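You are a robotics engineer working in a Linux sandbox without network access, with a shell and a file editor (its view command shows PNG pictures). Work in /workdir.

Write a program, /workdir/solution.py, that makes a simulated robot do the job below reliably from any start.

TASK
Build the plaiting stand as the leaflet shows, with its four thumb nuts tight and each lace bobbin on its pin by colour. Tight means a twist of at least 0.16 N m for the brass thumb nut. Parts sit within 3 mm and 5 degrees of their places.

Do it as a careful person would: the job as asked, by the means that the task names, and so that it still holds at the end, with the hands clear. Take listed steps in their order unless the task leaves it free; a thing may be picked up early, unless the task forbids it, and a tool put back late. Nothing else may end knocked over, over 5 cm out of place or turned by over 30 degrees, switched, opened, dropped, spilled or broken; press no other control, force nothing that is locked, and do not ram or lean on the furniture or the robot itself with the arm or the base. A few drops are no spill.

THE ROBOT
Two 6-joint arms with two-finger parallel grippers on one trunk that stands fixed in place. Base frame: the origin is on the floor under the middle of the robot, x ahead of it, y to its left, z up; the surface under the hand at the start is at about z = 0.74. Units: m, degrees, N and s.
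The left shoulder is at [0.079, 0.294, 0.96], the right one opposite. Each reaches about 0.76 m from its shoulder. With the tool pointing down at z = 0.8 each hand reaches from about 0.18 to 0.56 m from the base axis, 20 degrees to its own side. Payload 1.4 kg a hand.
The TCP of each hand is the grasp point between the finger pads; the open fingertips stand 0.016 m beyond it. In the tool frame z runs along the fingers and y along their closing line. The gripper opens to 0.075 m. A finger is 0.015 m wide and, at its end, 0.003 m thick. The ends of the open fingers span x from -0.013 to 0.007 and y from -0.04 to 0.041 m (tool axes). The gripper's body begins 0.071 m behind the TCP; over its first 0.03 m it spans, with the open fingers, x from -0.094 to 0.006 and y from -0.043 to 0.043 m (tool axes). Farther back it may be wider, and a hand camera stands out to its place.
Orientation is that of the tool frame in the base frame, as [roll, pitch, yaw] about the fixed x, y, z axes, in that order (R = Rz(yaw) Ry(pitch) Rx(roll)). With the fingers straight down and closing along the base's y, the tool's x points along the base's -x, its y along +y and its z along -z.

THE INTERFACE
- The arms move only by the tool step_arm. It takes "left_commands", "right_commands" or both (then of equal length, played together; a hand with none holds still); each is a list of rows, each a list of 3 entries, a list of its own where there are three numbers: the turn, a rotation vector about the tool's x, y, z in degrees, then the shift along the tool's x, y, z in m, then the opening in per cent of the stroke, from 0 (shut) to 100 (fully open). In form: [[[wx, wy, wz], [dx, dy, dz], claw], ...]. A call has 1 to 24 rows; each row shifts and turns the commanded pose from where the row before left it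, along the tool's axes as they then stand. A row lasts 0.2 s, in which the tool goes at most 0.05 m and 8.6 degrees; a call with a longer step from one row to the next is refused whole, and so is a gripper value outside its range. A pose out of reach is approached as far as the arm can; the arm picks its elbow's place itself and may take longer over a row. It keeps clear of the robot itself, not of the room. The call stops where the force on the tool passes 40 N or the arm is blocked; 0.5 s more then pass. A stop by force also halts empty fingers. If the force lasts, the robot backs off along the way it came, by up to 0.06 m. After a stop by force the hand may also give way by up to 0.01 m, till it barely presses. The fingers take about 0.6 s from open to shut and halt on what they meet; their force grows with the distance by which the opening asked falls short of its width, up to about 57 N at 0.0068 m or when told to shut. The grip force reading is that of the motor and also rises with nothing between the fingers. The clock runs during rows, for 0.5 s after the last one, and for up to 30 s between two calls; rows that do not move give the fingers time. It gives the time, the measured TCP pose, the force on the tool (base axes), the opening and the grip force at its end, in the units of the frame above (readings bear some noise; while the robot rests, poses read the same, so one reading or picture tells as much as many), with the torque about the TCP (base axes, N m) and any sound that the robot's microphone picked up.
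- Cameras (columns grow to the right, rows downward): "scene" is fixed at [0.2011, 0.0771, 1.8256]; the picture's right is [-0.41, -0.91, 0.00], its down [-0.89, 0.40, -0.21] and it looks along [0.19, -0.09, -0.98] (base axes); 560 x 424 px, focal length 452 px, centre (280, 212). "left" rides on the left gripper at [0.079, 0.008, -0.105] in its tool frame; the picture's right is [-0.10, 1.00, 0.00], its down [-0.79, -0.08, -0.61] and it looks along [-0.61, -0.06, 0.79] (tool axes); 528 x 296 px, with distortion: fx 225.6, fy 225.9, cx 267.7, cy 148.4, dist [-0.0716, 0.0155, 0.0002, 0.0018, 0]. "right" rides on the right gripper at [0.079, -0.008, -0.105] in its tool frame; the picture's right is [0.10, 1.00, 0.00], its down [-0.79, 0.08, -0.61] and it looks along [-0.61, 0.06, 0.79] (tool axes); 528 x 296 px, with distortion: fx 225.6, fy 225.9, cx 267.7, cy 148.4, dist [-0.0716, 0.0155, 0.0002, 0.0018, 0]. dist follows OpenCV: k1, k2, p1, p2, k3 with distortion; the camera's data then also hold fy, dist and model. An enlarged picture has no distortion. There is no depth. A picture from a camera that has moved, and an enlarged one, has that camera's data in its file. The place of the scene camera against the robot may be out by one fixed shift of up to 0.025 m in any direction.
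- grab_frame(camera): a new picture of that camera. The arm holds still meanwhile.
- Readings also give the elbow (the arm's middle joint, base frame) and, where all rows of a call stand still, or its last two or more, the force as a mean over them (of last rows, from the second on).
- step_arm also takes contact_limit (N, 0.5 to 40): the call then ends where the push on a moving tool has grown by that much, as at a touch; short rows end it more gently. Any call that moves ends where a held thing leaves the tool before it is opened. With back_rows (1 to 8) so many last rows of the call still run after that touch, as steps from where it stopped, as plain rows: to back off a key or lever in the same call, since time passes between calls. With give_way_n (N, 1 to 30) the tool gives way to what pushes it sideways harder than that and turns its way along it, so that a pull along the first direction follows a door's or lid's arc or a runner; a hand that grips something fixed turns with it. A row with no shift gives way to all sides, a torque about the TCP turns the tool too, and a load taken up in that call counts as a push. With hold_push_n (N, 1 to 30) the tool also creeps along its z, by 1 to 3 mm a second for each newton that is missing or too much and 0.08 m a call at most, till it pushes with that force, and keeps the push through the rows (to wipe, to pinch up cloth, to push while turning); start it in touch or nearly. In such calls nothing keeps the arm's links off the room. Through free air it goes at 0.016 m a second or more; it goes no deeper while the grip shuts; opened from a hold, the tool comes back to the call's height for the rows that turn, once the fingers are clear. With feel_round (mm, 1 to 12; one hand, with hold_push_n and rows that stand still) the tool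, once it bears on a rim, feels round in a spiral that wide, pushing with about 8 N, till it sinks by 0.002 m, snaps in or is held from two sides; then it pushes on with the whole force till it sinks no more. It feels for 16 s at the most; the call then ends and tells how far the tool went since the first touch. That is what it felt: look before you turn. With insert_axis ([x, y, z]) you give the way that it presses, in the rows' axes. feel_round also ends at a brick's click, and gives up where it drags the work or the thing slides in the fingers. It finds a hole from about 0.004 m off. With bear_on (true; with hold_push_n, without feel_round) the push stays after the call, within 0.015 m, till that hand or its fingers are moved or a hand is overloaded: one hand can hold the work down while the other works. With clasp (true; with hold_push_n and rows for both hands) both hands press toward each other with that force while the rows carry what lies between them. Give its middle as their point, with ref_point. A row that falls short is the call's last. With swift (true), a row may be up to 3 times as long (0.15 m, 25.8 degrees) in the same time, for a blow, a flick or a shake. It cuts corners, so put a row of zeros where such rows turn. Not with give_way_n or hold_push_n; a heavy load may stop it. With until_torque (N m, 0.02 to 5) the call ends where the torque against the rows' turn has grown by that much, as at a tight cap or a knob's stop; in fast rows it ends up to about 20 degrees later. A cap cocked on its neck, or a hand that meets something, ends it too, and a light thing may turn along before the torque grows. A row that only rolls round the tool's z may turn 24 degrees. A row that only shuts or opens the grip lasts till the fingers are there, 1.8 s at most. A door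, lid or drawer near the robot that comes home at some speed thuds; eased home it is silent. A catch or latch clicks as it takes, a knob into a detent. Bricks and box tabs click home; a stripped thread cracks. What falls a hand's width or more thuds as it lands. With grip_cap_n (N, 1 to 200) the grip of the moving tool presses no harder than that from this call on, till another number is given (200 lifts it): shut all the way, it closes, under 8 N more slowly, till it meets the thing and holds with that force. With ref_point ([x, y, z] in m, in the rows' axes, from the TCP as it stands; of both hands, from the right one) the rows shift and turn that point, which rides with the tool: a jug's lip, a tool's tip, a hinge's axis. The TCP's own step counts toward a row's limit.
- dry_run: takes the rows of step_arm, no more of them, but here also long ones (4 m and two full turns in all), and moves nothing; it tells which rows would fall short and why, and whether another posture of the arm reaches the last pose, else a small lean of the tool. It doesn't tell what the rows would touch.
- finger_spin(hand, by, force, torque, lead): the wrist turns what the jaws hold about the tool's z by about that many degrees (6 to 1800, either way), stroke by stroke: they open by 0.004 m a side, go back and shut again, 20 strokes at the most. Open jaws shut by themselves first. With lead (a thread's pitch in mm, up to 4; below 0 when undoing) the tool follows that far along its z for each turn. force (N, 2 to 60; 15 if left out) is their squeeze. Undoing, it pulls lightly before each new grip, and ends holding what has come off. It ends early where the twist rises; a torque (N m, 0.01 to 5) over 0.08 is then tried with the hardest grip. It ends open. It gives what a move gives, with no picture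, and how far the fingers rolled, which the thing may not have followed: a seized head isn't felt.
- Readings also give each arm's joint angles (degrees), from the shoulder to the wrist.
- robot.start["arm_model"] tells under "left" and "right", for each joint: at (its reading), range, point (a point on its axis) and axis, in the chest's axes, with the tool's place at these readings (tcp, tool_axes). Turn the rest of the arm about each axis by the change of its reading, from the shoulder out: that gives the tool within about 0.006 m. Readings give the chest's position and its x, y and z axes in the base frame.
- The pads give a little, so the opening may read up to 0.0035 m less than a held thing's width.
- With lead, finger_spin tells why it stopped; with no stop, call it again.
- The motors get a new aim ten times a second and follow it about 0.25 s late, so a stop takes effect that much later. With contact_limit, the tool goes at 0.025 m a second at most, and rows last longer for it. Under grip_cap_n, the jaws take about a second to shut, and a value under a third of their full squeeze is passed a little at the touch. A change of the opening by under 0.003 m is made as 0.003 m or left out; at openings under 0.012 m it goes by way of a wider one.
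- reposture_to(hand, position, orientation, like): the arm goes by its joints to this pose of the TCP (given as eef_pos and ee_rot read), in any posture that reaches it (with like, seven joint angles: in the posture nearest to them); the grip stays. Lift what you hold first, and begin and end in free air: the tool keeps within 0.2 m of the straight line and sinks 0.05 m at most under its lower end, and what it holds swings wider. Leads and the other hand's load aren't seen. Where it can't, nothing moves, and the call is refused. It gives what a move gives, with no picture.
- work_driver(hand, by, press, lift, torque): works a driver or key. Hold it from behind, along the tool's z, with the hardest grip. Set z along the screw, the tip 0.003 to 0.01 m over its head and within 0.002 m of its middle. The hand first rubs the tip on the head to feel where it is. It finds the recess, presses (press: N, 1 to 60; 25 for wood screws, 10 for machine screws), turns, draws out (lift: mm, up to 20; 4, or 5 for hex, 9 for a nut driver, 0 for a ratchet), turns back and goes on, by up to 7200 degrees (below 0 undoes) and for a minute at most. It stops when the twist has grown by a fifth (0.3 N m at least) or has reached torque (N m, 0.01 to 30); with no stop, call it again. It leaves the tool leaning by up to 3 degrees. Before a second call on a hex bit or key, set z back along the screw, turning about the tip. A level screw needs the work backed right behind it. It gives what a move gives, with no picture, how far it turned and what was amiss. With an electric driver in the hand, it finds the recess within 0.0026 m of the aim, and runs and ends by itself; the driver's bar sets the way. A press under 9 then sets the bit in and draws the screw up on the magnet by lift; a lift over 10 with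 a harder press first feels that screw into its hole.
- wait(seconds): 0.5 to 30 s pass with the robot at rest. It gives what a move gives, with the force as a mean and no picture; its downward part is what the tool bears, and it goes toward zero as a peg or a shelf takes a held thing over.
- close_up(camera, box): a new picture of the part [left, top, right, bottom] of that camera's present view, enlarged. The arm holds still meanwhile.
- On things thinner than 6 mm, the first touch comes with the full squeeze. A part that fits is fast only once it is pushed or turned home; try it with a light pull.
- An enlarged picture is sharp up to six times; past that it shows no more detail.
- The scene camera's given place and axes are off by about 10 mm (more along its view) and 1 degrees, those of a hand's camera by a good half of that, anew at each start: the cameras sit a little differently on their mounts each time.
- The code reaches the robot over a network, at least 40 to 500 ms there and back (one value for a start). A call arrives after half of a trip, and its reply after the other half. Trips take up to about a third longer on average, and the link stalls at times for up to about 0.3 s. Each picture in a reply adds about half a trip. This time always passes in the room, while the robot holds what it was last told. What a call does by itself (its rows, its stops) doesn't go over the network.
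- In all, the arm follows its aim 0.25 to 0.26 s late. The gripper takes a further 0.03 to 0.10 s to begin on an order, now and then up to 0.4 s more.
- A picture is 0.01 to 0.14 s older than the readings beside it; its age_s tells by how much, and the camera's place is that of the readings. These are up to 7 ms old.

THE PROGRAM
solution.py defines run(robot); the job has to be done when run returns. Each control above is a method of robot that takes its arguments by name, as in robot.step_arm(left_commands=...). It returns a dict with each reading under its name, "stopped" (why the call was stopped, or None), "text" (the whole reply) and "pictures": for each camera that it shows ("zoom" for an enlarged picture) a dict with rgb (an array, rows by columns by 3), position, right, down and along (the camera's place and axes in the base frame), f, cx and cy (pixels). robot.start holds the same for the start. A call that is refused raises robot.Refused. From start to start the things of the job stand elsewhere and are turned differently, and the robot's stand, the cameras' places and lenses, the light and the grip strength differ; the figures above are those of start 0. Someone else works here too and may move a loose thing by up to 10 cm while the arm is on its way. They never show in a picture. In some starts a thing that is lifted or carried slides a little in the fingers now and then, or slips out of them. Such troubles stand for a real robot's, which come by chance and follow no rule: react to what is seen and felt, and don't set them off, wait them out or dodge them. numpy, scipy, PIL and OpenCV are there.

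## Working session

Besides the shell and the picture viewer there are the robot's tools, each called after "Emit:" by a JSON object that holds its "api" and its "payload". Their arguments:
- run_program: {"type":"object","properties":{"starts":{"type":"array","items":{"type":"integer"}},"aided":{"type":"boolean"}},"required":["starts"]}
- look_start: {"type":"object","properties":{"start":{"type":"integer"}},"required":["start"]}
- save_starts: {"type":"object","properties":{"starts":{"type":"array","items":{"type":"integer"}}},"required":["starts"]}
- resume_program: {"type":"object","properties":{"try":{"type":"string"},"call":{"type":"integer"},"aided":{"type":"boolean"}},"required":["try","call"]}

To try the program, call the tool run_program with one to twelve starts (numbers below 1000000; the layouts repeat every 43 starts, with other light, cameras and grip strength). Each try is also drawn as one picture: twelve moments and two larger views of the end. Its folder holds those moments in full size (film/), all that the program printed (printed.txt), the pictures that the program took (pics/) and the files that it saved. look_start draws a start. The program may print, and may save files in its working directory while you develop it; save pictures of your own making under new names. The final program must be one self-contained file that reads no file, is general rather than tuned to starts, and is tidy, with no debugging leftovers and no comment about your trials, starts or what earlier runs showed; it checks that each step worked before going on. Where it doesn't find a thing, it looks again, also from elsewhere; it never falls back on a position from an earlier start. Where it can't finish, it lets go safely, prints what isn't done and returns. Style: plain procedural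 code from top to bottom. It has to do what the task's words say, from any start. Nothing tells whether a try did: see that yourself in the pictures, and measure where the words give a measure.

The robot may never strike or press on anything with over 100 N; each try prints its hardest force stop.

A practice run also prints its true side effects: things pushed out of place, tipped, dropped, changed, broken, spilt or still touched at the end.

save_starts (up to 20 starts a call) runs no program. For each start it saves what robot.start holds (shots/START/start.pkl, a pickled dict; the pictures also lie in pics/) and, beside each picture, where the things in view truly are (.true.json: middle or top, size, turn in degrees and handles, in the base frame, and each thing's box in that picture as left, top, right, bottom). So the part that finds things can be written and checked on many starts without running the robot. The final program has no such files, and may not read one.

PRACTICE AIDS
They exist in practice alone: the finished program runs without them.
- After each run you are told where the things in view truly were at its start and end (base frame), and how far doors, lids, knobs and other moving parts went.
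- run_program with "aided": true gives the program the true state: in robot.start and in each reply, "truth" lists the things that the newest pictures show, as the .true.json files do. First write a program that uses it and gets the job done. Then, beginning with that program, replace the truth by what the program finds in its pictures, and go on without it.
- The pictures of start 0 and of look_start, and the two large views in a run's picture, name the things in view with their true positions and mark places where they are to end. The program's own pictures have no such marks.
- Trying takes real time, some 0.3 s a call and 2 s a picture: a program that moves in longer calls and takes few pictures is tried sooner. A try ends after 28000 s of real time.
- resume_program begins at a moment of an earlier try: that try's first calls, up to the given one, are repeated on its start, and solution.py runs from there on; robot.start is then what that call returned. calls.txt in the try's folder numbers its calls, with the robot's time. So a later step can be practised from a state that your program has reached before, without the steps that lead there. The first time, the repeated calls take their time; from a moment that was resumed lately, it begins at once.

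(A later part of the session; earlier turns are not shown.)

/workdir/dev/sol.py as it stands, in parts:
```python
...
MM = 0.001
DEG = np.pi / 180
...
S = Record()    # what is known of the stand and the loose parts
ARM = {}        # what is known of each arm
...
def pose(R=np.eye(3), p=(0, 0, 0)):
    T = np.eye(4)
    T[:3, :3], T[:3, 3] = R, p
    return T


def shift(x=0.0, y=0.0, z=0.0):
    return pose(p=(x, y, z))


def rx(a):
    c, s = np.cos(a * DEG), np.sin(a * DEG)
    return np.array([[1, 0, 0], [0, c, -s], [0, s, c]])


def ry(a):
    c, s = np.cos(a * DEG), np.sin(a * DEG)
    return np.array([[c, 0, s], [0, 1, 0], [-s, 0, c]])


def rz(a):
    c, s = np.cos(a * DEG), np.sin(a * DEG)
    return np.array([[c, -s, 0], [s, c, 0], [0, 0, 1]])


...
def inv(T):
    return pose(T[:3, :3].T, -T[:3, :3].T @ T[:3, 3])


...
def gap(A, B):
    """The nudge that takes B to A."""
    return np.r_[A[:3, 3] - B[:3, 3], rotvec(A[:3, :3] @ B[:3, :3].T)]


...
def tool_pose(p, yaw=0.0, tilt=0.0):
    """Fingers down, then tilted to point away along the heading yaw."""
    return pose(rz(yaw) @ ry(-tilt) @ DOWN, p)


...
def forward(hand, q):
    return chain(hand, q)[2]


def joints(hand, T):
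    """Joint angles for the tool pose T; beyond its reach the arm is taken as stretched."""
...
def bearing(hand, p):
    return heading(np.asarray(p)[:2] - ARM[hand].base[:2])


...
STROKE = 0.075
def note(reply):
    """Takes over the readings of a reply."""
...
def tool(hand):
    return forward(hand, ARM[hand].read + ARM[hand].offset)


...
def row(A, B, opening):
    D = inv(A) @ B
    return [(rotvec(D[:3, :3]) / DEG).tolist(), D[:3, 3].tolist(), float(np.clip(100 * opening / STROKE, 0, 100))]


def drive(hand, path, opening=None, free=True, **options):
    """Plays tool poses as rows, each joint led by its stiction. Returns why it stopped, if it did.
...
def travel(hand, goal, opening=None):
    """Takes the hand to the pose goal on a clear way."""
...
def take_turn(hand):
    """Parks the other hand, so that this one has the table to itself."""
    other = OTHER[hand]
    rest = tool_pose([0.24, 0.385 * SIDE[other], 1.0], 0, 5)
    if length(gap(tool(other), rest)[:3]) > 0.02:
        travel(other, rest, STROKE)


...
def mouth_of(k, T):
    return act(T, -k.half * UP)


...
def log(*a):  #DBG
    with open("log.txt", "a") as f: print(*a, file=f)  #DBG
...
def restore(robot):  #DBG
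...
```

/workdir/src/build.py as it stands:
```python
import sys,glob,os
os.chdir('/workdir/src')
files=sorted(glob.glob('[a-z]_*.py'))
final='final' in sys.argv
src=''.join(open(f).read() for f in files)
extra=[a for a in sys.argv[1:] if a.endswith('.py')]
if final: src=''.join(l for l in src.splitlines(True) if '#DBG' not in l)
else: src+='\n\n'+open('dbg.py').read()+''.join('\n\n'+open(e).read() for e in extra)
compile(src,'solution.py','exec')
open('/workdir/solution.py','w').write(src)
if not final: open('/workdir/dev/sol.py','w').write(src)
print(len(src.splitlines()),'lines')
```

```bash
cd /workdir/runs; cat 025*/log.txt | grep -v -E '^   \[|^plan' | cut -c1-200
```

```text
restored /workdir/runs/020_start17/ck/104_set_weight.pkl [array([ 0.1, -0.1, -0.4]), array([-0.1,  0. ,  0.2])]
inspect leg 0.87 [-0.3  4.3 -2.9 -0.5 -0.4 -0. ]
   at grip [-0.7 -0.6  0.5  0.2  0.2 -0.1]
   closed 0.0171 55.0 [-0.2  0.2 -0.6  0.1 -0.   0. ]
   stand 0.84 [ 0.22  3.2  -2.03  0.01  0.04  0.28]
   hold 0.62 [-0.4   0.35 -0.61 -0.02  0.26  0.03]
== checkpoint hover_leg: call 117 t=212.7
   attempt 0 [  0.6   0.3 -13.6] drift [0. 0. 0.] [0.8, 0.2, 0.7] 215.3
   down [0.8 0.4 0.1] [2.8, 1.9, 2.2]
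   stand 0.76 [ 1.13 -0.61 -0.69  0.04 -0.04 -0.17]
   placed 0.73 [-0.1 -0.4 -0.2 -0.6 -0.6  0.7]
== checkpoint set_leg: call 124 t=222.9
inspect leg 0.73 [-2.9  2.1 -4.4 -0.8  6.4  0.9]
      settle [ 0.1  0.7  1.2 -0.3 -0.1 -0.1]
      settle [ 0.1  0.6  1.3 -0.3 -0.1 -0.1]
   at grip [-0.7  0.2 -0.6 -0.3 -0.1 -0.1]
   closed 0.0171 54.9 [-0.   0.2 -0.2  0.3  0.1  0. ]
   stand 0.75 [-0.46  0.65  1.91  0.07 -0.05 -0.16]
   hold 0.58 [-6.27 -0.13 -3.66 -0.01 -0.1   0.01]
== checkpoint hover_leg: call 138 t=250.2
   attempt 0 [-0.3 -1.8  2.7] drift [0. 0. 0.] [-4.1, -3.8, 2.3] 252.9
   stand 0.72 [-0.95 -0.1  -1.56 -0.    0.05  0.24]
   hold 0.59 [ 0.01  0.01  0.    0.07 -0.01  0.  ]
      seen [ 0.8 -1.9  4.3] unseen [ 3.7  0.3 -3.3]
   attempt 1 [ 0.7 -3.5  1.4] drift [-0.1 -0.9  0. ] [-1.7, -2.0, 2.2] 256.6
   stand 0.72 [-0.66  0.76  0.38 -0.03 -0.01  0.08]
   hold 0.61 [ 0.01  0.01  0.01  0.07 -0.01  0.  ]
      seen [-2.3 -4.7  4.3] unseen [ 3.7  0.3 -3.3]
   attempt 2 [1.6 0.8 0.8] drift [ 0.2 -2.7  0. ] [1.6, 2.2, 3.4] 260.2
   stand 0.72 [ 0.01  0.58  0.58  0.03 -0.01  0.08]
   hold 0.59 [-0.02  0.01  0.02  0.07 -0.02 -0.  ]
      seen [-2.  -0.3  3.5] unseen [ 3.5  0.3 -3.1]
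   attempt 3 [-0.6 -0.6 -0.1] drift [ 1.  -2.3  0. ] [-0.2, -0.2, 3.6] 263.8
   stand 0.71 [-0.05 -0.24 -0.3  -0.01  0.01 -0.06]
   hold 0.62 [ 0.01  0.02  0.01  0.07 -0.02 -0.  ]
      seen [-4.  -0.7  3.3] unseen [ 3.3  0.3 -2.9]
   attempt 4 [-1.3 -0.2 -4.9] drift [ 0.7 -2.6  0. ] [0.6, 0.8, 0.2] 267.5
   down [-4.3 -1.   7.9] [0.2, 2.0, 4.1]
   stand 0.66 [ 0.58 -1.06  1.31 -0.04  0.01 -0.18]
   placed 0.62 [ 0.5  0.2 -0.6  0.3  0.5 -0.2]
== checkpoint set_leg: call 157 t=275.6
inspect leg 0.84 [-0.3  4.  -1.7 -0.5 -0.7 -0.1]
      settle [ 1.5 -0.4  4.3  0.3 -0.2  0. ]
   at grip [-0.1  0.4 -1.   0.2 -0.   0. ]
   closed 0.0171 55.0 [-0.2 -0.2 -0.1  0.   0.1 -0. ]
   stand 0.65 [ 1.47 -2.05 -1.05 -0.01 -0.03  0.22]
   hold 0.65 [ 1.05  0.19  0.57 -0.1  -0.04  0.01]
== checkpoint hover_leg: call 170 t=300.5
   attempt 0 [ 0.2 -0.8 -1.9] drift [0. 0. 0.] [0.6, 0.9, 1.9] 303.2
   stand 0.69 [-0.29 -0.84  0.3  -0.02  0.07 -0.1 ]
   hold 0.71 [ 0.03 -0.04 -0.11 -0.04 -0.    0.02]
      seen [ 0.5 -0.1 -2.1] unseen [ 0.1 -0.9  1.6]
   attempt 1 [ 1.9  2.5 -0.8] drift [ 0.1 -0.4  0. ] [2.4, 3.0, 5.0] 306.9
   stand 0.7 [-0.93  1.21 -0.02 -0.01 -0.03  0.13]
   hold 0.7 [ 0.05 -0.05 -0.11 -0.02 -0.01  0.01]
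      seen [ 2.7  2.2 -2.3] unseen [ 0.1 -1.   1.8]
   attempt 2 [ 1.2 -1.2 -0.3] drift [1.  0.8 0. ] [1.1, 1.7, 5.0] 310.5
   stand 0.71 [ 0.48 -0.52  0.17  0.01  0.04 -0.05]
   hold 0.73 [ 0.04 -0.04 -0.13  0.   -0.02  0.02]
      seen [ 0.7  0.2 -2.1] unseen [ 0.1 -0.9  1.6]
   attempt 3 [-0.1  0.9 -8.9] drift [1.6 0.2 0. ] [3.3, 2.3, 0.5] 314.2
   down [ 0.2  1.4 -1.8] [-0.8, -1.7, 0.5]
   stand 0.66 [ 0.4   0.81 -0.59  0.07 -0.08  0.21]
   placed 0.81 [ 0.1 -0.4  0.3  0.7 -0.1  0.5]
== checkpoint set_leg: call 186 t=321.6
inspect leg 0.71 [-1.1  3.6  0.  -0.  -0.   2.7]
      settle [ 2.3  1.7  5.8 -0.1 -0.4  0. ]
      settle [ 0.1  0.7  4.5 -0.1 -0.1 -0.1]
      settle [ 0.5  0.1  3.4  0.  -0.2 -0.1]
   at grip [-0.9 -0.1  0.1  0.1  0.2  0.1]
   closed 0.0171 54.8 [-0.5  1.1 -0.   0.1 -0.   0.1]
   stand 0.63 [-0.72 -0.33  0.36  0.06  0.06 -0.04]
   hold 0.61 [ 0.74 -0.46  0.37  0.17  0.03 -0.01]
== checkpoint hover_leg: call 202 t=351.0
   attempt 0 [ 0.6 -0.1  0.1] drift [0. 0. 0.] [0.1, -1.0, 3.6] 353.7
   stand 0.64 [-0.55  0.98 -0.81 -0.06 -0.   -0.08]
   hold 0.6 [-0.86  0.09 -0.55  0.13 -0.    0.01]
      seen [ 1.2 -0.4  1.8] unseen [-0.1  1.3 -1.8]
   attempt 1 [1.8 1.2 0.3] drift [ 0.3 -0.   0. ] [1.8, 1.9, 5.4] 357.4
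   stand 0.64 [ 0.28 -0.25  0.26  0.   -0.02 -0.19]
   hold 0.61 [ 0.94  0.07  0.47  0.09 -0.03  0.07]
      seen [ 1.5 -0.7  1. ] unseen [-0.1  0.8 -1.1]
   attempt 2 [-0.6 -1.4  0.4] drift [1.2 0.6 0. ] [2.6, 2.7, 3.8] 361.0
   stand 0.62 [ 0.18  0.1   0.37  0.03 -0.01 -0.01]
   hold 0.8 [-0.88  0.1  -0.57  0.16 -0.01  0.04]
      seen [-0.6 -1.7  2. ] unseen [-0.1  1.5 -2. ]
   attempt 3 [-0.6  0.2 -0.3] drift [ 0.9 -0.1  0. ] [-2.3, -1.6, 0.9] 364.6
   stand 0.62 [-0.43 -0.23 -0.36 -0.03  0.04 -0.  ]
   hold 0.85 [0.7  0.13 0.4  0.14 0.02 0.04]
      seen [ 0.  -1.6  1.5] unseen [-0.1  1.1 -1.5]
   attempt 4 [-0.7  1.  -0.5] drift [ 0.6 -0.   0. ] [0.7, -0.4, 3.6] 368.2
   stand 0.63 [-0.26  0.86 -0.17  0.02 -0.02  0.07]
   hold 0.85 [ 0.    0.   -0.01  0.02 -0.    0.06]
      seen [-0.3 -1.   1.3] unseen [-0.1  1.  -1.3]
   attempt 5 [-0.9 -1.5  0.1] drift [0.2 0.5 0. ] [0.6, -0.2, 2.5] 372.0
   stand 0.63 [ 0.63 -1.03  0.1  -0.   -0.02 -0.14]
   hold 0.84 [ 0.52 -0.03  0.35 -0.03 -0.02  0.06]
      seen [-1.6 -1.8  0.8] unseen [-0.1  0.7 -1. ]
   attempt 6 [ -0.4   0.7 -12.9] drift [-0.2 -0.3  0. ] [3.1, 2.6, 0.7] 375.8
   down [-1.   0.3  0.7] [-1.2, -1.1, 3.5]
   stand 0.66 [-0.58  0.86  0.01  0.02 -0.03  0.37]
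   placed 0.79 [-0.1  0.2  0.1  0.5 -0.   0.3]
== checkpoint set_leg: call 227 t=383.3
inspect top 0.85 [ 0.6 -2.8 -0.7  0.2  0.  -0.2]
      settle [ 1.1 -1.6 -0.1 -0.6 -0.1  0. ]
      settle [ 1.6  0.   0.  -0.3 -0.1  0.1]
      settle [ 1.7 -0.5  0.2 -0.3 -0.2  0. ]
   at grip [ 0.9 -0.3 -0.2 -0.1 -0.   0. ]
   closed 0.0602 54.9 [-2.  -0.1 -0.3  0.1  0.3  0. ]
   stand 0.77 [ 0.73 -3.1   1.22 -0.09  0.02  0.02]
   hold 0.74 [-0.06 -0.04 -0.54  0.06  0.1  -0.35]
== checkpoint hover_top: call 243 t=410.4
   attempt 0 [ 4.3 -1.9 -2.8] drift [0. 0. 0.] [2.7, -1.2, 3.0] 413.1
   stand 0.74 [-0.17  0.92 -0.5   0.01 -0.    0.35]
   hold 0.78 [ 0.05  0.02 -0.1  -0.08 -0.07 -0.21]
      seen [ 4.4 -2.8 -2.2] unseen [-1.6  0.9  1.6]
   attempt 1 [ 3.5 -1.1 -1.3] drift [ 2.1 -0.9  0. ] [2.1, -0.3, 3.7] 416.6
   stand 0.71 [ 1.59  0.56  0.64  0.    0.   -0.26]
   hold 0.79 [ 0.02  0.02 -0.02 -0.05 -0.06 -0.1 ]
      seen [ 3.4 -2.6 -3.4] unseen [-2.5  1.5  2.5]
   attempt 2 [ 0.7 -0.6 -0.6] drift [ 3.9 -1.5  0. ] [1.5, -0.9, 2.5] 420.1
   stand 0.76 [-1.11  0.14 -0.09 -0.01  0.    0.11]
   hold 0.8 [ 0.01  0.03 -0.04 -0.03 -0.03 -0.04]
      seen [ 4.4 -2.2 -3. ] unseen [-2.2  1.3  2.2]
   attempt 3 [-4.3  0.9 -0.1] drift [ 4.2 -1.8  0. ] [2.4, -1.7, 5.6] 423.6
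   stand 0.79 [ 0.5   0.29  0.35  0.    0.   -0.2 ]
   hold 0.8 [ 0.02  0.02  0.01 -0.01  0.03 -0.02]
      seen [-2.6 -0.7 -2.7] unseen [-1.8  1.1  1.9]
   attempt 4 [ 2.6 -1.1 -1.5] drift [ 2.1 -1.3  0. ] [1.4, -0.9, 3.5] 427.2
   stand 0.76 [-0.    0.02  0.94  0.01 -0.   -0.64]
   hold 0.81 [ 0.02  0.01 -0.02 -0.    0.01  0.  ]
      seen [ 4.4 -2.2 -4.4] unseen [-3.2  2.   3.3]
   attempt 5 [ -4.1   3.5 -10.3] drift [ 3.4 -1.9  0. ] [2.1, -0.6, -1.4] 430.8
   down [-0.   1.5 -2.3] [1.8, -0.9, 2.1]
   stand 0.76 [ 0.31  1.43 -2.2  -0.    0.04  0.29]
   placed 0.79 [ 0.   0.  -0.1  0.   0.   0. ]
== checkpoint set_top: call 265 t=438.4
```

```bash
cd /workdir/src; cat > exp/d4.py <<'E'
def landing(hand, goal, back, ramp, heights):
    q0=joints(hand,goal); way=np.sign(q0-joints(hand,shift(z=0.01)@goal)); way[[0,4,5]]=1,1,1
    side=lambda j: gap(forward(hand,q0+np.eye(6)[j]),goal)[:3]
    if side(0)@side(4)>0: way[4]=-1
    ramp=list(ramp)+[0]*(len(heights)-len(ramp))
    return [forward(hand,joints(hand,shift(z=h*MM)@goal)-way*np.array(back)*r) for h,r in zip(heights,ramp)]
def run(robot):
    restore(robot)
    hand=next(h for h in ARM if ARM[h].part); arm=ARM[hand]; k=arm.part.kind
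    G=tool(hand); rng=np.random.default_rng(1)
    m=lambda T: mouth_of(k,T@arm.hold)
    B=rz(bearing(hand,G[:3,3]))
    log(hand,joints(hand,G).round(1),(joints(hand,G)-joints(hand,shift(z=0.01)@G)).round(2))
    V={'A':([0]*6,[],[9,9,6,4,2,0]),
       'B':([.6,1.0,1.2,1.2,1.2,1],[1,1,.7,.4,.15],[10,10,8.5,7,5.5,4,2,0]),
       'C':([.8,1.5,2,2,1.5,1],[1,1,.75,.5,.3,.1],[12,12,10.5,9,7,5.5,4,2,0]),
       'D':([.6,1.0,1.2,1.2,1.2,1],[1,1,.5],[14,14,10,7,3.5,0]),
       'E':([.6,0,1.2,0,1.2,1],[1,1,.7,.4,.15],[25,25,20,15,10,6,3,0])}
    for name,(back,ramp,heights) in V.items():
        res=[]
        for i in range(8):
            goal=shift(*rng.uniform(-2,2,2)*MM)@G
            path=landing(hand,goal,back,ramp,heights)
            drive(hand,[shift(z=0.005)@tool(hand)]+path,free=False)
            res.append(np.r_[(m(tool(hand))-m(goal))@B/MM, joints(hand,tool(hand))-joints(hand,goal)])
        res=np.array(res); log(name,'start',((m(path[0])-m(goal))@B/MM).round(1),'mean',res.mean(0).round(2),'std',res.std(0).round(2)); log('    rad',res[:,0].round(1),'tan',res[:,1].round(1))
E
python3 build.py exp/d4.py
```

```text
1441 lines
```

Emit:
{"api": "resume_program", "payload": {"try": "025_start17", "call": 243}}

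```text
start 17: the program ran to its end; ended at 504 s after 40 calls; force stops 0; side effects: plait top is still touched; picture: runs/026_start17/film.png
truly, at the start (base frame, m): plaiting stand foot middle [0.445, 0.065, 0.784], turned -90.0 degrees; brass counterweight middle [0.259, -0.048, 0.76], turned 125.0 degrees; brass counterweight middle [0.322, -0.097, 0.76], turned -17.0 degrees; stand leg middle [0.53, -0.08, 0.823], turned -90.0 degrees; stand leg middle [0.53, -0.132, 0.823], turned -90.0 degrees; stand leg middle [0.53, -0.184, 0.823], turned -90.0 degrees; stand leg middle [0.53, -0.236, 0.823], turned -90.0 degrees; round stand top middle [0.47, 0.295, 0.784], turned -90.0 degrees; white lace guide middle [0.3, 0.12, 0.764], turned -90.0 degrees; red lace bobbin middle [0.375, -0.127, 0.771], turned -90.0 degrees; red lace bobbin middle [0.445, -0.184, 0.771], turned -90.0 degrees; black lace bobbin middle [0.454, -0.054, 0.771], turned 41.0 degrees; black lace bobbin middle [0.395, -0.335, 0.757], turned 179.0 degrees; teal lace bobbin middle [0.449, -0.288, 0.771], turned 92.0 degrees; teal lace bobbin middle [0.375, -0.07, 0.771], turned -90.0 degrees; orange lace bobbin middle [0.351, -0.173, 0.771], turned 96.0 degrees
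truly, at the end (base frame, m): plaiting stand foot middle [0.445, 0.065, 0.784], turned -90.0 degrees; brass counterweight middle [0.445, 0.065, 0.803], turned 170.0 degrees; brass counterweight middle [0.445, 0.066, 0.791], turned 13.0 degrees; stand leg middle [0.411, 0.099, 0.839], turned 0.0 degrees; stand leg middle [0.411, 0.031, 0.839], turned 0.0 degrees; stand leg middle [0.479, 0.1, 0.839], turned -90.0 degrees; stand leg middle [0.48, 0.031, 0.84], turned -90.0 degrees; round stand top middle [0.441, 0.073, 0.926], turned -88.0 degrees; white lace guide middle [0.3, 0.12, 0.764], turned -90.0 degrees; red lace bobbin middle [0.375, -0.127, 0.771], turned -90.0 degrees; red lace bobbin middle [0.445, -0.184, 0.771], turned -90.0 degrees; black lace bobbin middle [0.454, -0.054, 0.771], turned 41.0 degrees; black lace bobbin middle [0.395, -0.335, 0.757], turned 179.0 degrees; teal lace bobbin middle [0.449, -0.288, 0.771], turned 92.0 degrees; teal lace bobbin middle [0.375, -0.07, 0.771], turned -90.0 degrees; orange lace bobbin middle [0.351, -0.173, 0.771], turned 96.0 degrees
```

```bash
cd /workdir/runs; cat 026*/log.txt | cut -c1-250
```

```text
restored /workdir/runs/025_start17/ck/243_hover_top.pkl [array([ 0.1, -0.1, -0.3]), array([-0.2,  0. ,  0.3])]
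left [25.1 33.2 70.4 68.8 95.  24.2] [ 0.   -0.06  2.37 -2.31  0.    0.  ]
A start [-0.  0.  9.] mean [-1.15  1.55 -3.66  0.2   0.31  0.12  0.1   0.95  0.19] std [1.01 0.44 2.13 0.06 0.16 0.3  0.38 0.11 0.09]
    rad [-2.4 -0.7 -2.2 -0.5 -1.5 -2.2  0.5 -0.2] tan [0.9 1.7 2.  2.2 1.7 1.1 1.1 1.7]
B start [-1.6  0.9  9. ] mean [-1.5   1.34 -5.44  0.13  0.61  0.09  0.13  0.71  0.07] std [0.58 0.41 0.5  0.1  0.14 0.26 0.28 0.14 0.16]
    rad [-0.6 -1.5 -1.4 -2.7 -1.4 -1.9 -1.1 -1.3] tan [1.3 1.5 1.5 0.9 1.8 1.4 0.5 1.7]
C start [-1.9  1.3 11.3] mean [-0.92  1.5  -5.44  0.13  0.72 -0.1   0.19  0.76  0.13] std [1.56 0.3  0.27 0.04 0.21 0.32 0.21 0.11 0.12]
    rad [-2.3 -0.8 -0.7 -1.6 -1.9 -0.2  2.7 -2.6] tan [1.9 0.9 1.2 1.9 1.5 1.5 1.5 1.4]
D start [-1.6  0.8 13.1] mean [ 0.34  1.96 -5.7   0.05  0.52  0.3  -0.42  0.72  0.16] std [1.34 0.59 0.44 0.1  0.21 0.29 0.24 0.13 0.07]
    rad [ 0.3 -0.4  0.5  0.8  3.3  0.7 -1.1 -1.3] tan [1.  1.5 2.5 2.2 1.7 2.1 3.  1.8]
E start [ 4.1  1.  31.6] mean [-1.82  1.62 -4.57  0.16  0.29  0.37  0.05  0.89  0.35] std [0.43 0.52 1.33 0.08 0.15 0.37 0.37 0.08 0.11]
    rad [-1.3 -1.4 -2.3 -1.4 -1.9 -2.3 -2.3 -1.5] tan [1.5 1.8 1.  1.6 1.2 2.9 1.4 1.6]
```

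```bash
cd /workdir/src; sed -i 's/    G=tool(hand); rng/    glide(hand,shift(z=0.025)@tool(hand),0.01); G=tool(hand); rng/; s/range(8):/range(10):/' exp/d4.py; python3 build.py exp/d4.py
```

```text
1441 lines
```

Emit:
{"api": "resume_program", "payload": {"try": "025_start17", "call": 243}}

```text
start 17: the program ran to its end; ended at 530 s after 51 calls; force stops 0; side effects: plait top is still touched; picture: runs/027_start17/film.png
truly, at the start (base frame, m): plaiting stand foot middle [0.445, 0.065, 0.784], turned -90.0 degrees; brass counterweight middle [0.259, -0.048, 0.76], turned 125.0 degrees; brass counterweight middle [0.322, -0.097, 0.76], turned -17.0 degrees; stand leg middle [0.53, -0.08, 0.823], turned -90.0 degrees; stand leg middle [0.53, -0.132, 0.823], turned -90.0 degrees; stand leg middle [0.53, -0.184, 0.823], turned -90.0 degrees; stand leg middle [0.53, -0.236, 0.823], turned -90.0 degrees; round stand top middle [0.47, 0.295, 0.784], turned -90.0 degrees; white lace guide middle [0.3, 0.12, 0.764], turned -90.0 degrees; red lace bobbin middle [0.375, -0.127, 0.771], turned -90.0 degrees; red lace bobbin middle [0.445, -0.184, 0.771], turned -90.0 degrees; black lace bobbin middle [0.454, -0.054, 0.771], turned 41.0 degrees; black lace bobbin middle [0.395, -0.335, 0.757], turned 179.0 degrees; teal lace bobbin middle [0.449, -0.288, 0.771], turned 92.0 degrees; teal lace bobbin middle [0.375, -0.07, 0.771], turned -90.0 degrees; orange lace bobbin middle [0.351, -0.173, 0.771], turned 96.0 degrees
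truly, at the end (base frame, m): plaiting stand foot middle [0.445, 0.065, 0.784], turned -90.0 degrees; brass counterweight middle [0.445, 0.065, 0.803], turned 170.0 degrees; brass counterweight middle [0.445, 0.066, 0.791], turned 13.0 degrees; stand leg middle [0.411, 0.099, 0.839], turned 0.0 degrees; stand leg middle [0.411, 0.031, 0.839], turned 0.0 degrees; stand leg middle [0.479, 0.1, 0.839], turned -90.0 degrees; stand leg middle [0.479, 0.031, 0.839], turned -90.0 degrees; round stand top middle [0.435, 0.078, 0.951], turned -89.0 degrees; white lace guide middle [0.3, 0.12, 0.764], turned -90.0 degrees; red lace bobbin middle [0.375, -0.127, 0.771], turned -90.0 degrees; red lace bobbin middle [0.445, -0.184, 0.771], turned -90.0 degrees; black lace bobbin middle [0.454, -0.054, 0.771], turned 41.0 degrees; black lace bobbin middle [0.395, -0.335, 0.757], turned 179.0 degrees; teal lace bobbin middle [0.449, -0.288, 0.771], turned 92.0 degrees; teal lace bobbin middle [0.375, -0.07, 0.771], turned -90.0 degrees; orange lace bobbin middle [0.351, -0.173, 0.771], turned 96.0 degrees
```

Emit:
{"api": "resume_program", "payload": {"try": "025_start17", "call": 117}}

```text
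start 17: the program ran to its end; ended at 293 s after 51 calls; force stops 0; side effects: plait leg3 is still touched; picture: runs/028_start17/film.png
truly, at the start (base frame, m): plaiting stand foot middle [0.445, 0.065, 0.784], turned -90.0 degrees; brass counterweight middle [0.259, -0.048, 0.76], turned 125.0 degrees; brass counterweight middle [0.322, -0.097, 0.76], turned -17.0 degrees; stand leg middle [0.53, -0.08, 0.823], turned -90.0 degrees; stand leg middle [0.53, -0.132, 0.823], turned -90.0 degrees; stand leg middle [0.53, -0.184, 0.823], turned -90.0 degrees; stand leg middle [0.53, -0.236, 0.823], turned -90.0 degrees; round stand top middle [0.47, 0.295, 0.784], turned -90.0 degrees; white lace guide middle [0.3, 0.12, 0.764], turned -90.0 degrees; red lace bobbin middle [0.375, -0.127, 0.771], turned -90.0 degrees; red lace bobbin middle [0.445, -0.184, 0.771], turned -90.0 degrees; black lace bobbin middle [0.454, -0.054, 0.771], turned 41.0 degrees; black lace bobbin middle [0.395, -0.335, 0.757], turned 179.0 degrees; teal lace bobbin middle [0.449, -0.288, 0.771], turned 92.0 degrees; teal lace bobbin middle [0.375, -0.07, 0.771], turned -90.0 degrees; orange lace bobbin middle [0.351, -0.173, 0.771], turned 96.0 degrees
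truly, at the end (base frame, m): plaiting stand foot middle [0.445, 0.065, 0.784], turned -90.0 degrees; brass counterweight middle [0.445, 0.065, 0.803], turned 170.0 degrees; brass counterweight middle [0.445, 0.065, 0.791], turned 13.0 degrees; stand leg middle [0.53, -0.132, 0.823], turned -90.0 degrees; stand leg middle [0.53, -0.184, 0.823], turned -90.0 degrees; stand leg middle [0.391, -0.165, 0.89], turned -84.0 degrees; round stand top middle [0.47, 0.295, 0.784], turned -90.0 degrees; white lace guide middle [0.3, 0.12, 0.764], turned -90.0 degrees; red lace bobbin middle [0.375, -0.127, 0.771], turned -90.0 degrees; red lace bobbin middle [0.445, -0.184, 0.771], turned -90.0 degrees; black lace bobbin middle [0.454, -0.054, 0.771], turned 41.0 degrees; black lace bobbin middle [0.395, -0.335, 0.757], turned 179.0 degrees; teal lace bobbin middle [0.449, -0.288, 0.771], turned 92.0 degrees; teal lace bobbin middle [0.375, -0.07, 0.771], turned -90.0 degrees; orange lace bobbin middle [0.351, -0.173, 0.771], turned 96.0 degrees; orange lace bobbin middle [0.475, -0.138, 0.771], turned 110.0 degrees
```

```bash
cd /workdir/runs; cat 027*/log.txt 028*/log.txt | cut -c1-250
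```

```text
restored /workdir/runs/025_start17/ck/243_hover_top.pkl [array([ 0.1, -0.1, -0.3]), array([-0.2,  0. ,  0.3])]
left [25.2 33.3 64.8 74.5 95.6 24.2] [ 0.   -0.34  2.83 -2.49  0.    0.  ]
A start [0. 0. 9.] mean [-1.94  1.65 -4.62  0.14  0.29  0.4   0.04  0.82  0.07] std [0.77 0.61 1.89 0.07 0.23 0.52 0.35 0.12 0.09]
    rad [-0.9 -2.3 -1.5 -1.  -2.5 -2.9 -2.4 -2.1 -2.9 -0.8] tan [0.3 1.4 2.7 1.7 1.8 1.6 1.2 2.3 1.7 1.9]
B start [-1.7  0.8  9. ] mean [-2.59  1.8  -5.37 -0.02  0.23  0.72 -0.11  0.49 -0.02] std [0.64 0.37 0.97 0.06 0.23 0.41 0.26 0.07 0.12]
    rad [-2.4 -2.9 -2.4 -2.5 -1.2 -2.3 -3.9 -2.7 -2.7 -2.8] tan [1.5 2.  1.7 1.3 1.5 2.3 1.4 2.4 1.8 2.1]
C start [-2.2  1.3 11.2] mean [-2.95  2.65 -4.69 -0.21  0.15  0.73 -0.04  0.31 -0.16] std [0.98 0.31 1.36 0.06 0.23 0.49 0.25 0.14 0.13]
    rad [-2.2 -1.2 -3.1 -2.9 -3.5 -3.8 -4.4 -1.4 -3.7 -3.2] tan [2.5 2.3 2.6 2.3 2.9 2.9 2.5 3.1 3.1 2.4]
D start [-1.8  0.8 13. ] mean [-3.61  2.99 -5.11 -0.23 -0.04  1.11 -0.23  0.36 -0.16] std [0.54 0.54 0.69 0.07 0.22 0.41 0.29 0.18 0.11]
    rad [-2.9 -3.5 -4.2 -3.3 -3.3 -3.9 -3.1 -3.2 -4.4 -4.4] tan [3.  2.5 3.3 3.1 2.2 2.9 3.7 3.8 3.2 2.2]
E start [ 3.6  0.9 31.5] mean [-4.39  3.48 -4.33 -0.32 -0.55  1.75 -0.59  0.32 -0.18] std [0.73 0.51 1.29 0.08 0.18 0.31 0.21 0.11 0.11]
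    rad [-4.5 -5.1 -5.  -4.1 -3.5 -4.1 -3.7 -3.4 -4.8 -5.7] tan [4.  3.  2.8 3.2 3.1 3.9 4.1 3.9 4.  2.9]
restored /workdir/runs/025_start17/ck/117_hover_leg.pkl [array([ 0.2,  0. , -0.3]), array([-0.3,  0. ,  0.2])]
right [ 40.4  59.2  30.8  74.9 102.9  39.4] [ 0.   -2.64  7.51 -4.87  0.    0.  ]
A start [ 0. -0.  9.] mean [-2.45 -0.59 -5.24 -0.05  1.19 -1.19  0.91  0.04  0.04] std [0.68 0.75 1.07 0.08 0.74 1.49 0.86 0.08 0.13]
    rad [-3.3 -2.5 -2.8 -2.  -3.6 -1.9 -2.9 -2.  -1.3 -2.1] tan [-1.1 -2.1 -0.4 -0.   0.8 -0.  -0.8 -0.4 -0.8 -1. ]
B start [-4.6 -1.2  6.1] mean [-1.48 -0.8  -4.06 -0.14  2.26 -3.55  2.16 -0.14 -0.1 ] std [1.56 0.75 2.95 0.08 0.6  1.47 0.74 0.11 0.09]
    rad [-1.2 -2.3 -1.9 -1.8 -2.5 -1.4 -2.3  3.  -1.9 -2.5] tan [-0.1 -2.1 -1.4  0.3 -0.4 -0.2 -1.8 -1.  -1.  -0.2]
C start [-7.6 -1.7  6.7] mean [-18.69 -10.52  -3.76  -1.54   4.08  -7.31   7.1   -0.96  -1.38] std [20.94  9.88  4.97  1.43  1.63  3.81  3.36  0.81  1.42]
    rad [  6.4  -0.6  -2.6  -4.8 -11.1 -18.2 -21.3 -21.5 -51.9 -61.2] tan [ -0.4  -0.8  -2.   -4.1  -5.8  -6.8 -13.1 -18.  -24.7 -29.6]
D start [-6.6 -1.2  9.2] mean [-133.99  -55.55  -11.69   -8.41   -3.14   11.67   12.78   -2.8    -8.84] std [33.96 11.16  3.94  1.91  3.83  7.96  0.82  0.19  2.2 ]
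    rad [ -72.   -94.7 -106.  -121.4 -130.3 -142.3 -157.2 -160.7 -172.1 -183.1] tan [-35.6 -42.3 -45.5 -52.6 -54.6 -59.3 -60.7 -63.9 -68.6 -72.4]
E start [-0.4 -1.1 28.3] mean [-210.11  -83.39    1.98  -13.23  -10.57   26.4    14.07   -1.98  -14.46] std [13.99  6.75  3.57  1.08  1.49  2.72  0.38  0.38  1.37]
    rad [-187.5 -193.9 -197.6 -204.5 -206.1 -212.2 -217.1 -223.6 -226.4 -232.1] tan [-73.6 -76.2 -76.6 -78.9 -83.  -83.2 -86.1 -89.8 -92.7 -93.7]
```

```bash
cd /workdir/src; cat > exp/d5.py <<'E'
def run(robot):
    restore(robot)
    hand='left'; arm=ARM[hand]; u=np.repeat([MM,DEG],3)
    take_turn(hand); travel(hand,tool_pose((0.36,0.2,0.95),-15,15))
    def loop(tag,mids,n,calls):
        rows=[row(a,b,STROKE) for a,b in zip([np.eye(4)]+mids,mids+[np.eye(4)])]
        note(S.robot.step_arm(left_commands=rows)); A=tool(hand); out=[]
        for i in range(calls):
            r=note(S.robot.step_arm(left_commands=rows*n)); out.append((gap(inv(A)@tool(hand),np.eye(4))/u).round(1))
        log(tag,*out[calls//3-1::calls//3],S.reply['text'][-150:] if r['stopped'] else '')
    loop('turn+shift',[pose(ry(8),(0,0,0.03))],3,3)
    loop('shift',[shift(0,0,0.03)],4,3)
    loop('turn',[pose(ry(8))],4,3)
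    loop('small, many calls',[shift(0,0,-0.012)],1,15)
    loop('small, few calls',[shift(0,0,-0.012)],5,3)
    loop('tri',[pose(ry(2)@rx(1),(0.004,0.003,-0.012)),pose(ry(1),(0.002,0,-0.006))],5,3)
    loop('still',[],1,15)
E
python3 build.py exp/d5.py
```

```text
1432 lines
```

Emit:
{"api": "resume_program", "payload": {"try": "020_start17", "call": 60}}

```text
start 17: the program ran to its end; ended at 196 s after 53 calls; force stops 0; side effects: none; picture: runs/029_start17/film.png
truly, at the start (base frame, m): plaiting stand foot middle [0.445, 0.065, 0.784], turned -90.0 degrees; brass counterweight middle [0.259, -0.048, 0.76], turned 125.0 degrees; brass counterweight middle [0.322, -0.097, 0.76], turned -17.0 degrees; stand leg middle [0.53, -0.08, 0.823], turned -90.0 degrees; stand leg middle [0.53, -0.132, 0.823], turned -90.0 degrees; stand leg middle [0.53, -0.184, 0.823], turned -90.0 degrees; stand leg middle [0.53, -0.236, 0.823], turned -90.0 degrees; round stand top middle [0.47, 0.295, 0.784], turned -90.0 degrees; white lace guide middle [0.3, 0.12, 0.764], turned -90.0 degrees; red lace bobbin middle [0.375, -0.127, 0.771], turned -90.0 degrees; red lace bobbin middle [0.445, -0.184, 0.771], turned -90.0 degrees; black lace bobbin middle [0.454, -0.054, 0.771], turned 41.0 degrees; black lace bobbin middle [0.395, -0.335, 0.757], turned 179.0 degrees; teal lace bobbin middle [0.449, -0.288, 0.771], turned 92.0 degrees; teal lace bobbin middle [0.375, -0.07, 0.771], turned -90.0 degrees; orange lace bobbin middle [0.351, -0.173, 0.771], turned 96.0 degrees
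truly, at the end (base frame, m): plaiting stand foot middle [0.445, 0.065, 0.784], turned -90.0 degrees; brass counterweight middle [0.259, -0.048, 0.76], turned 125.0 degrees; brass counterweight middle [0.322, -0.097, 0.76], turned -17.0 degrees; stand leg middle [0.53, -0.08, 0.823], turned -90.0 degrees; stand leg middle [0.53, -0.132, 0.823], turned -90.0 degrees; stand leg middle [0.53, -0.184, 0.823], turned -90.0 degrees; stand leg middle [0.53, -0.236, 0.823], turned -90.0 degrees; round stand top middle [0.47, 0.295, 0.784], turned -90.0 degrees; white lace guide middle [0.3, 0.12, 0.764], turned -90.0 degrees; red lace bobbin middle [0.375, -0.127, 0.771], turned -90.0 degrees; red lace bobbin middle [0.445, -0.184, 0.771], turned -90.0 degrees; black lace bobbin middle [0.454, -0.054, 0.771], turned 41.0 degrees; black lace bobbin middle [0.395, -0.335, 0.757], turned 179.0 degrees; teal lace bobbin middle [0.449, -0.288, 0.771], turned 92.0 degrees; teal lace bobbin middle [0.375, -0.07, 0.771], turned -90.0 degrees; orange lace bobbin middle [0.351, -0.173, 0.771], turned 96.0 degrees
```

```bash
cd /workdir/runs; cat 029*/log.txt | cut -c1-250
```

```text
restored /workdir/runs/020_start17/ck/60_survey.pkl [array([ 0. , -0.2, -0.2]), array([-0.1,  0. ,  0.2])]
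turn+shift [ 0.  -2.4  2.  -0.1  0.1 -0.2] [-1.3 -2.7  1.1 -0.1  0.   0. ] [ 0.1 -2.3  1.5  0.1  0.1  0.1] 
shift [-1.9 -0.9 -0.4 -0.  -0.1 -0.1] [ 0.   0.5  0.3 -0.1 -0.  -0.2] [-0.1 -0.4 -1.8 -0.  -0.1  0. ] 
turn [-1.  -0.  -0.8  0.2 -0.1  0.2] [-0.8 -0.2 -0.6  0.2 -0.   0.3] [-0.2  0.6 -0.6  0.3 -0.1  0.3] 
small, many calls [ 1.2 -1.5 -1.1  0.   0.1 -0. ] [ 1.3 -0.5 -1.1 -0.   0.1 -0.1] [ 0.6 -1.1 -1.2 -0.  -0.   0. ] 
small, few calls [-0.3 -0.4 -0.8  0.  -0.1  0.1] [-2.  -0.8 -0.5  0.  -0.1  0.1] [ 0.1  0.1  2.7 -0.  -0.1 -0.1] 
tri [ 0.8  0.6  0.2 -0.1  0.1 -0.3] [ 1.2 -1.2 -0.2  0.2  0.2 -0.2] [ 1.8  0.2  1.1 -0.   0.2 -0.2] 
still [ 0.2 -0.1  0.1 -0.  -0.   0. ] [ 0.4 -0.1  0.2  0.   0.1 -0. ] [ 0.5 -0.1  0.3  0.   0.1 -0. ] 
```

```bash
cd /workdir/runs/025_start17; grep -E "hold|inspect" log.txt | grep -A1 -E "^   hold 0.(6|61|8|85|84) |^inspect leg 0.7" | grep '\[0' | tr -d '\n'; cd dbg; ls *hold.jpg | tr '\n' ' '; python3 - <<'E'
import cv2,numpy as np,glob
f=sorted(glob.glob('*hold.jpg')); g=sorted(glob.glob('*inspect_leg.jpg')); st=sorted(glob.glob('*stand.jpg'))
rows=[np.hstack([cv2.imread(f[12]),cv2.imread(f[13])]),np.hstack([cv2.imread(g[1])[:,528:],cv2.imread(g[3])[:,528:]]),np.hstack([cv2.imread(st[-4]),cv2.imread(f[-1])])]
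cv2.imwrite('/tmp/a.png',cv2.resize(np.vstack(rows),None,fx=1.3,fy=1.3,interpolation=cv2.INTER_CUBIC))
E
```

```text
   [005_inspect_leg t=230.8]   [011_hold t=256.6]   [027_inspect_leg t=328.8]   [029_hold t=349.0]   [031_hold t=353.7]   [033_hold t=357.4]   [035_hold t=361.0]   hold 0.85 [0.7  0.13 0.4  0.14 0.02 0.04]   [037_hold t=364.6]   [039_hold t=368.2]   [041_hold t=372.0]   [051_hold t=420.1]   [053_hold t=423.6]003_hold.jpg 007_hold.jpg 009_hold.jpg 011_hold.jpg 013_hold.jpg 015_hold.jpg 019_hold.jpg 021_hold.jpg 023_hold.jpg 025_hold.jpg 029_hold.jpg 031_hold.jpg 033_hold.jpg 035_hold.jpg 037_hold.jpg 039_hold.jpg 041_hold.jpg 045_hold.jpg 047_hold.jpg 049_hold.jpg 051_hold.jpg 053_hold.jpg 055_hold.jpg 
```

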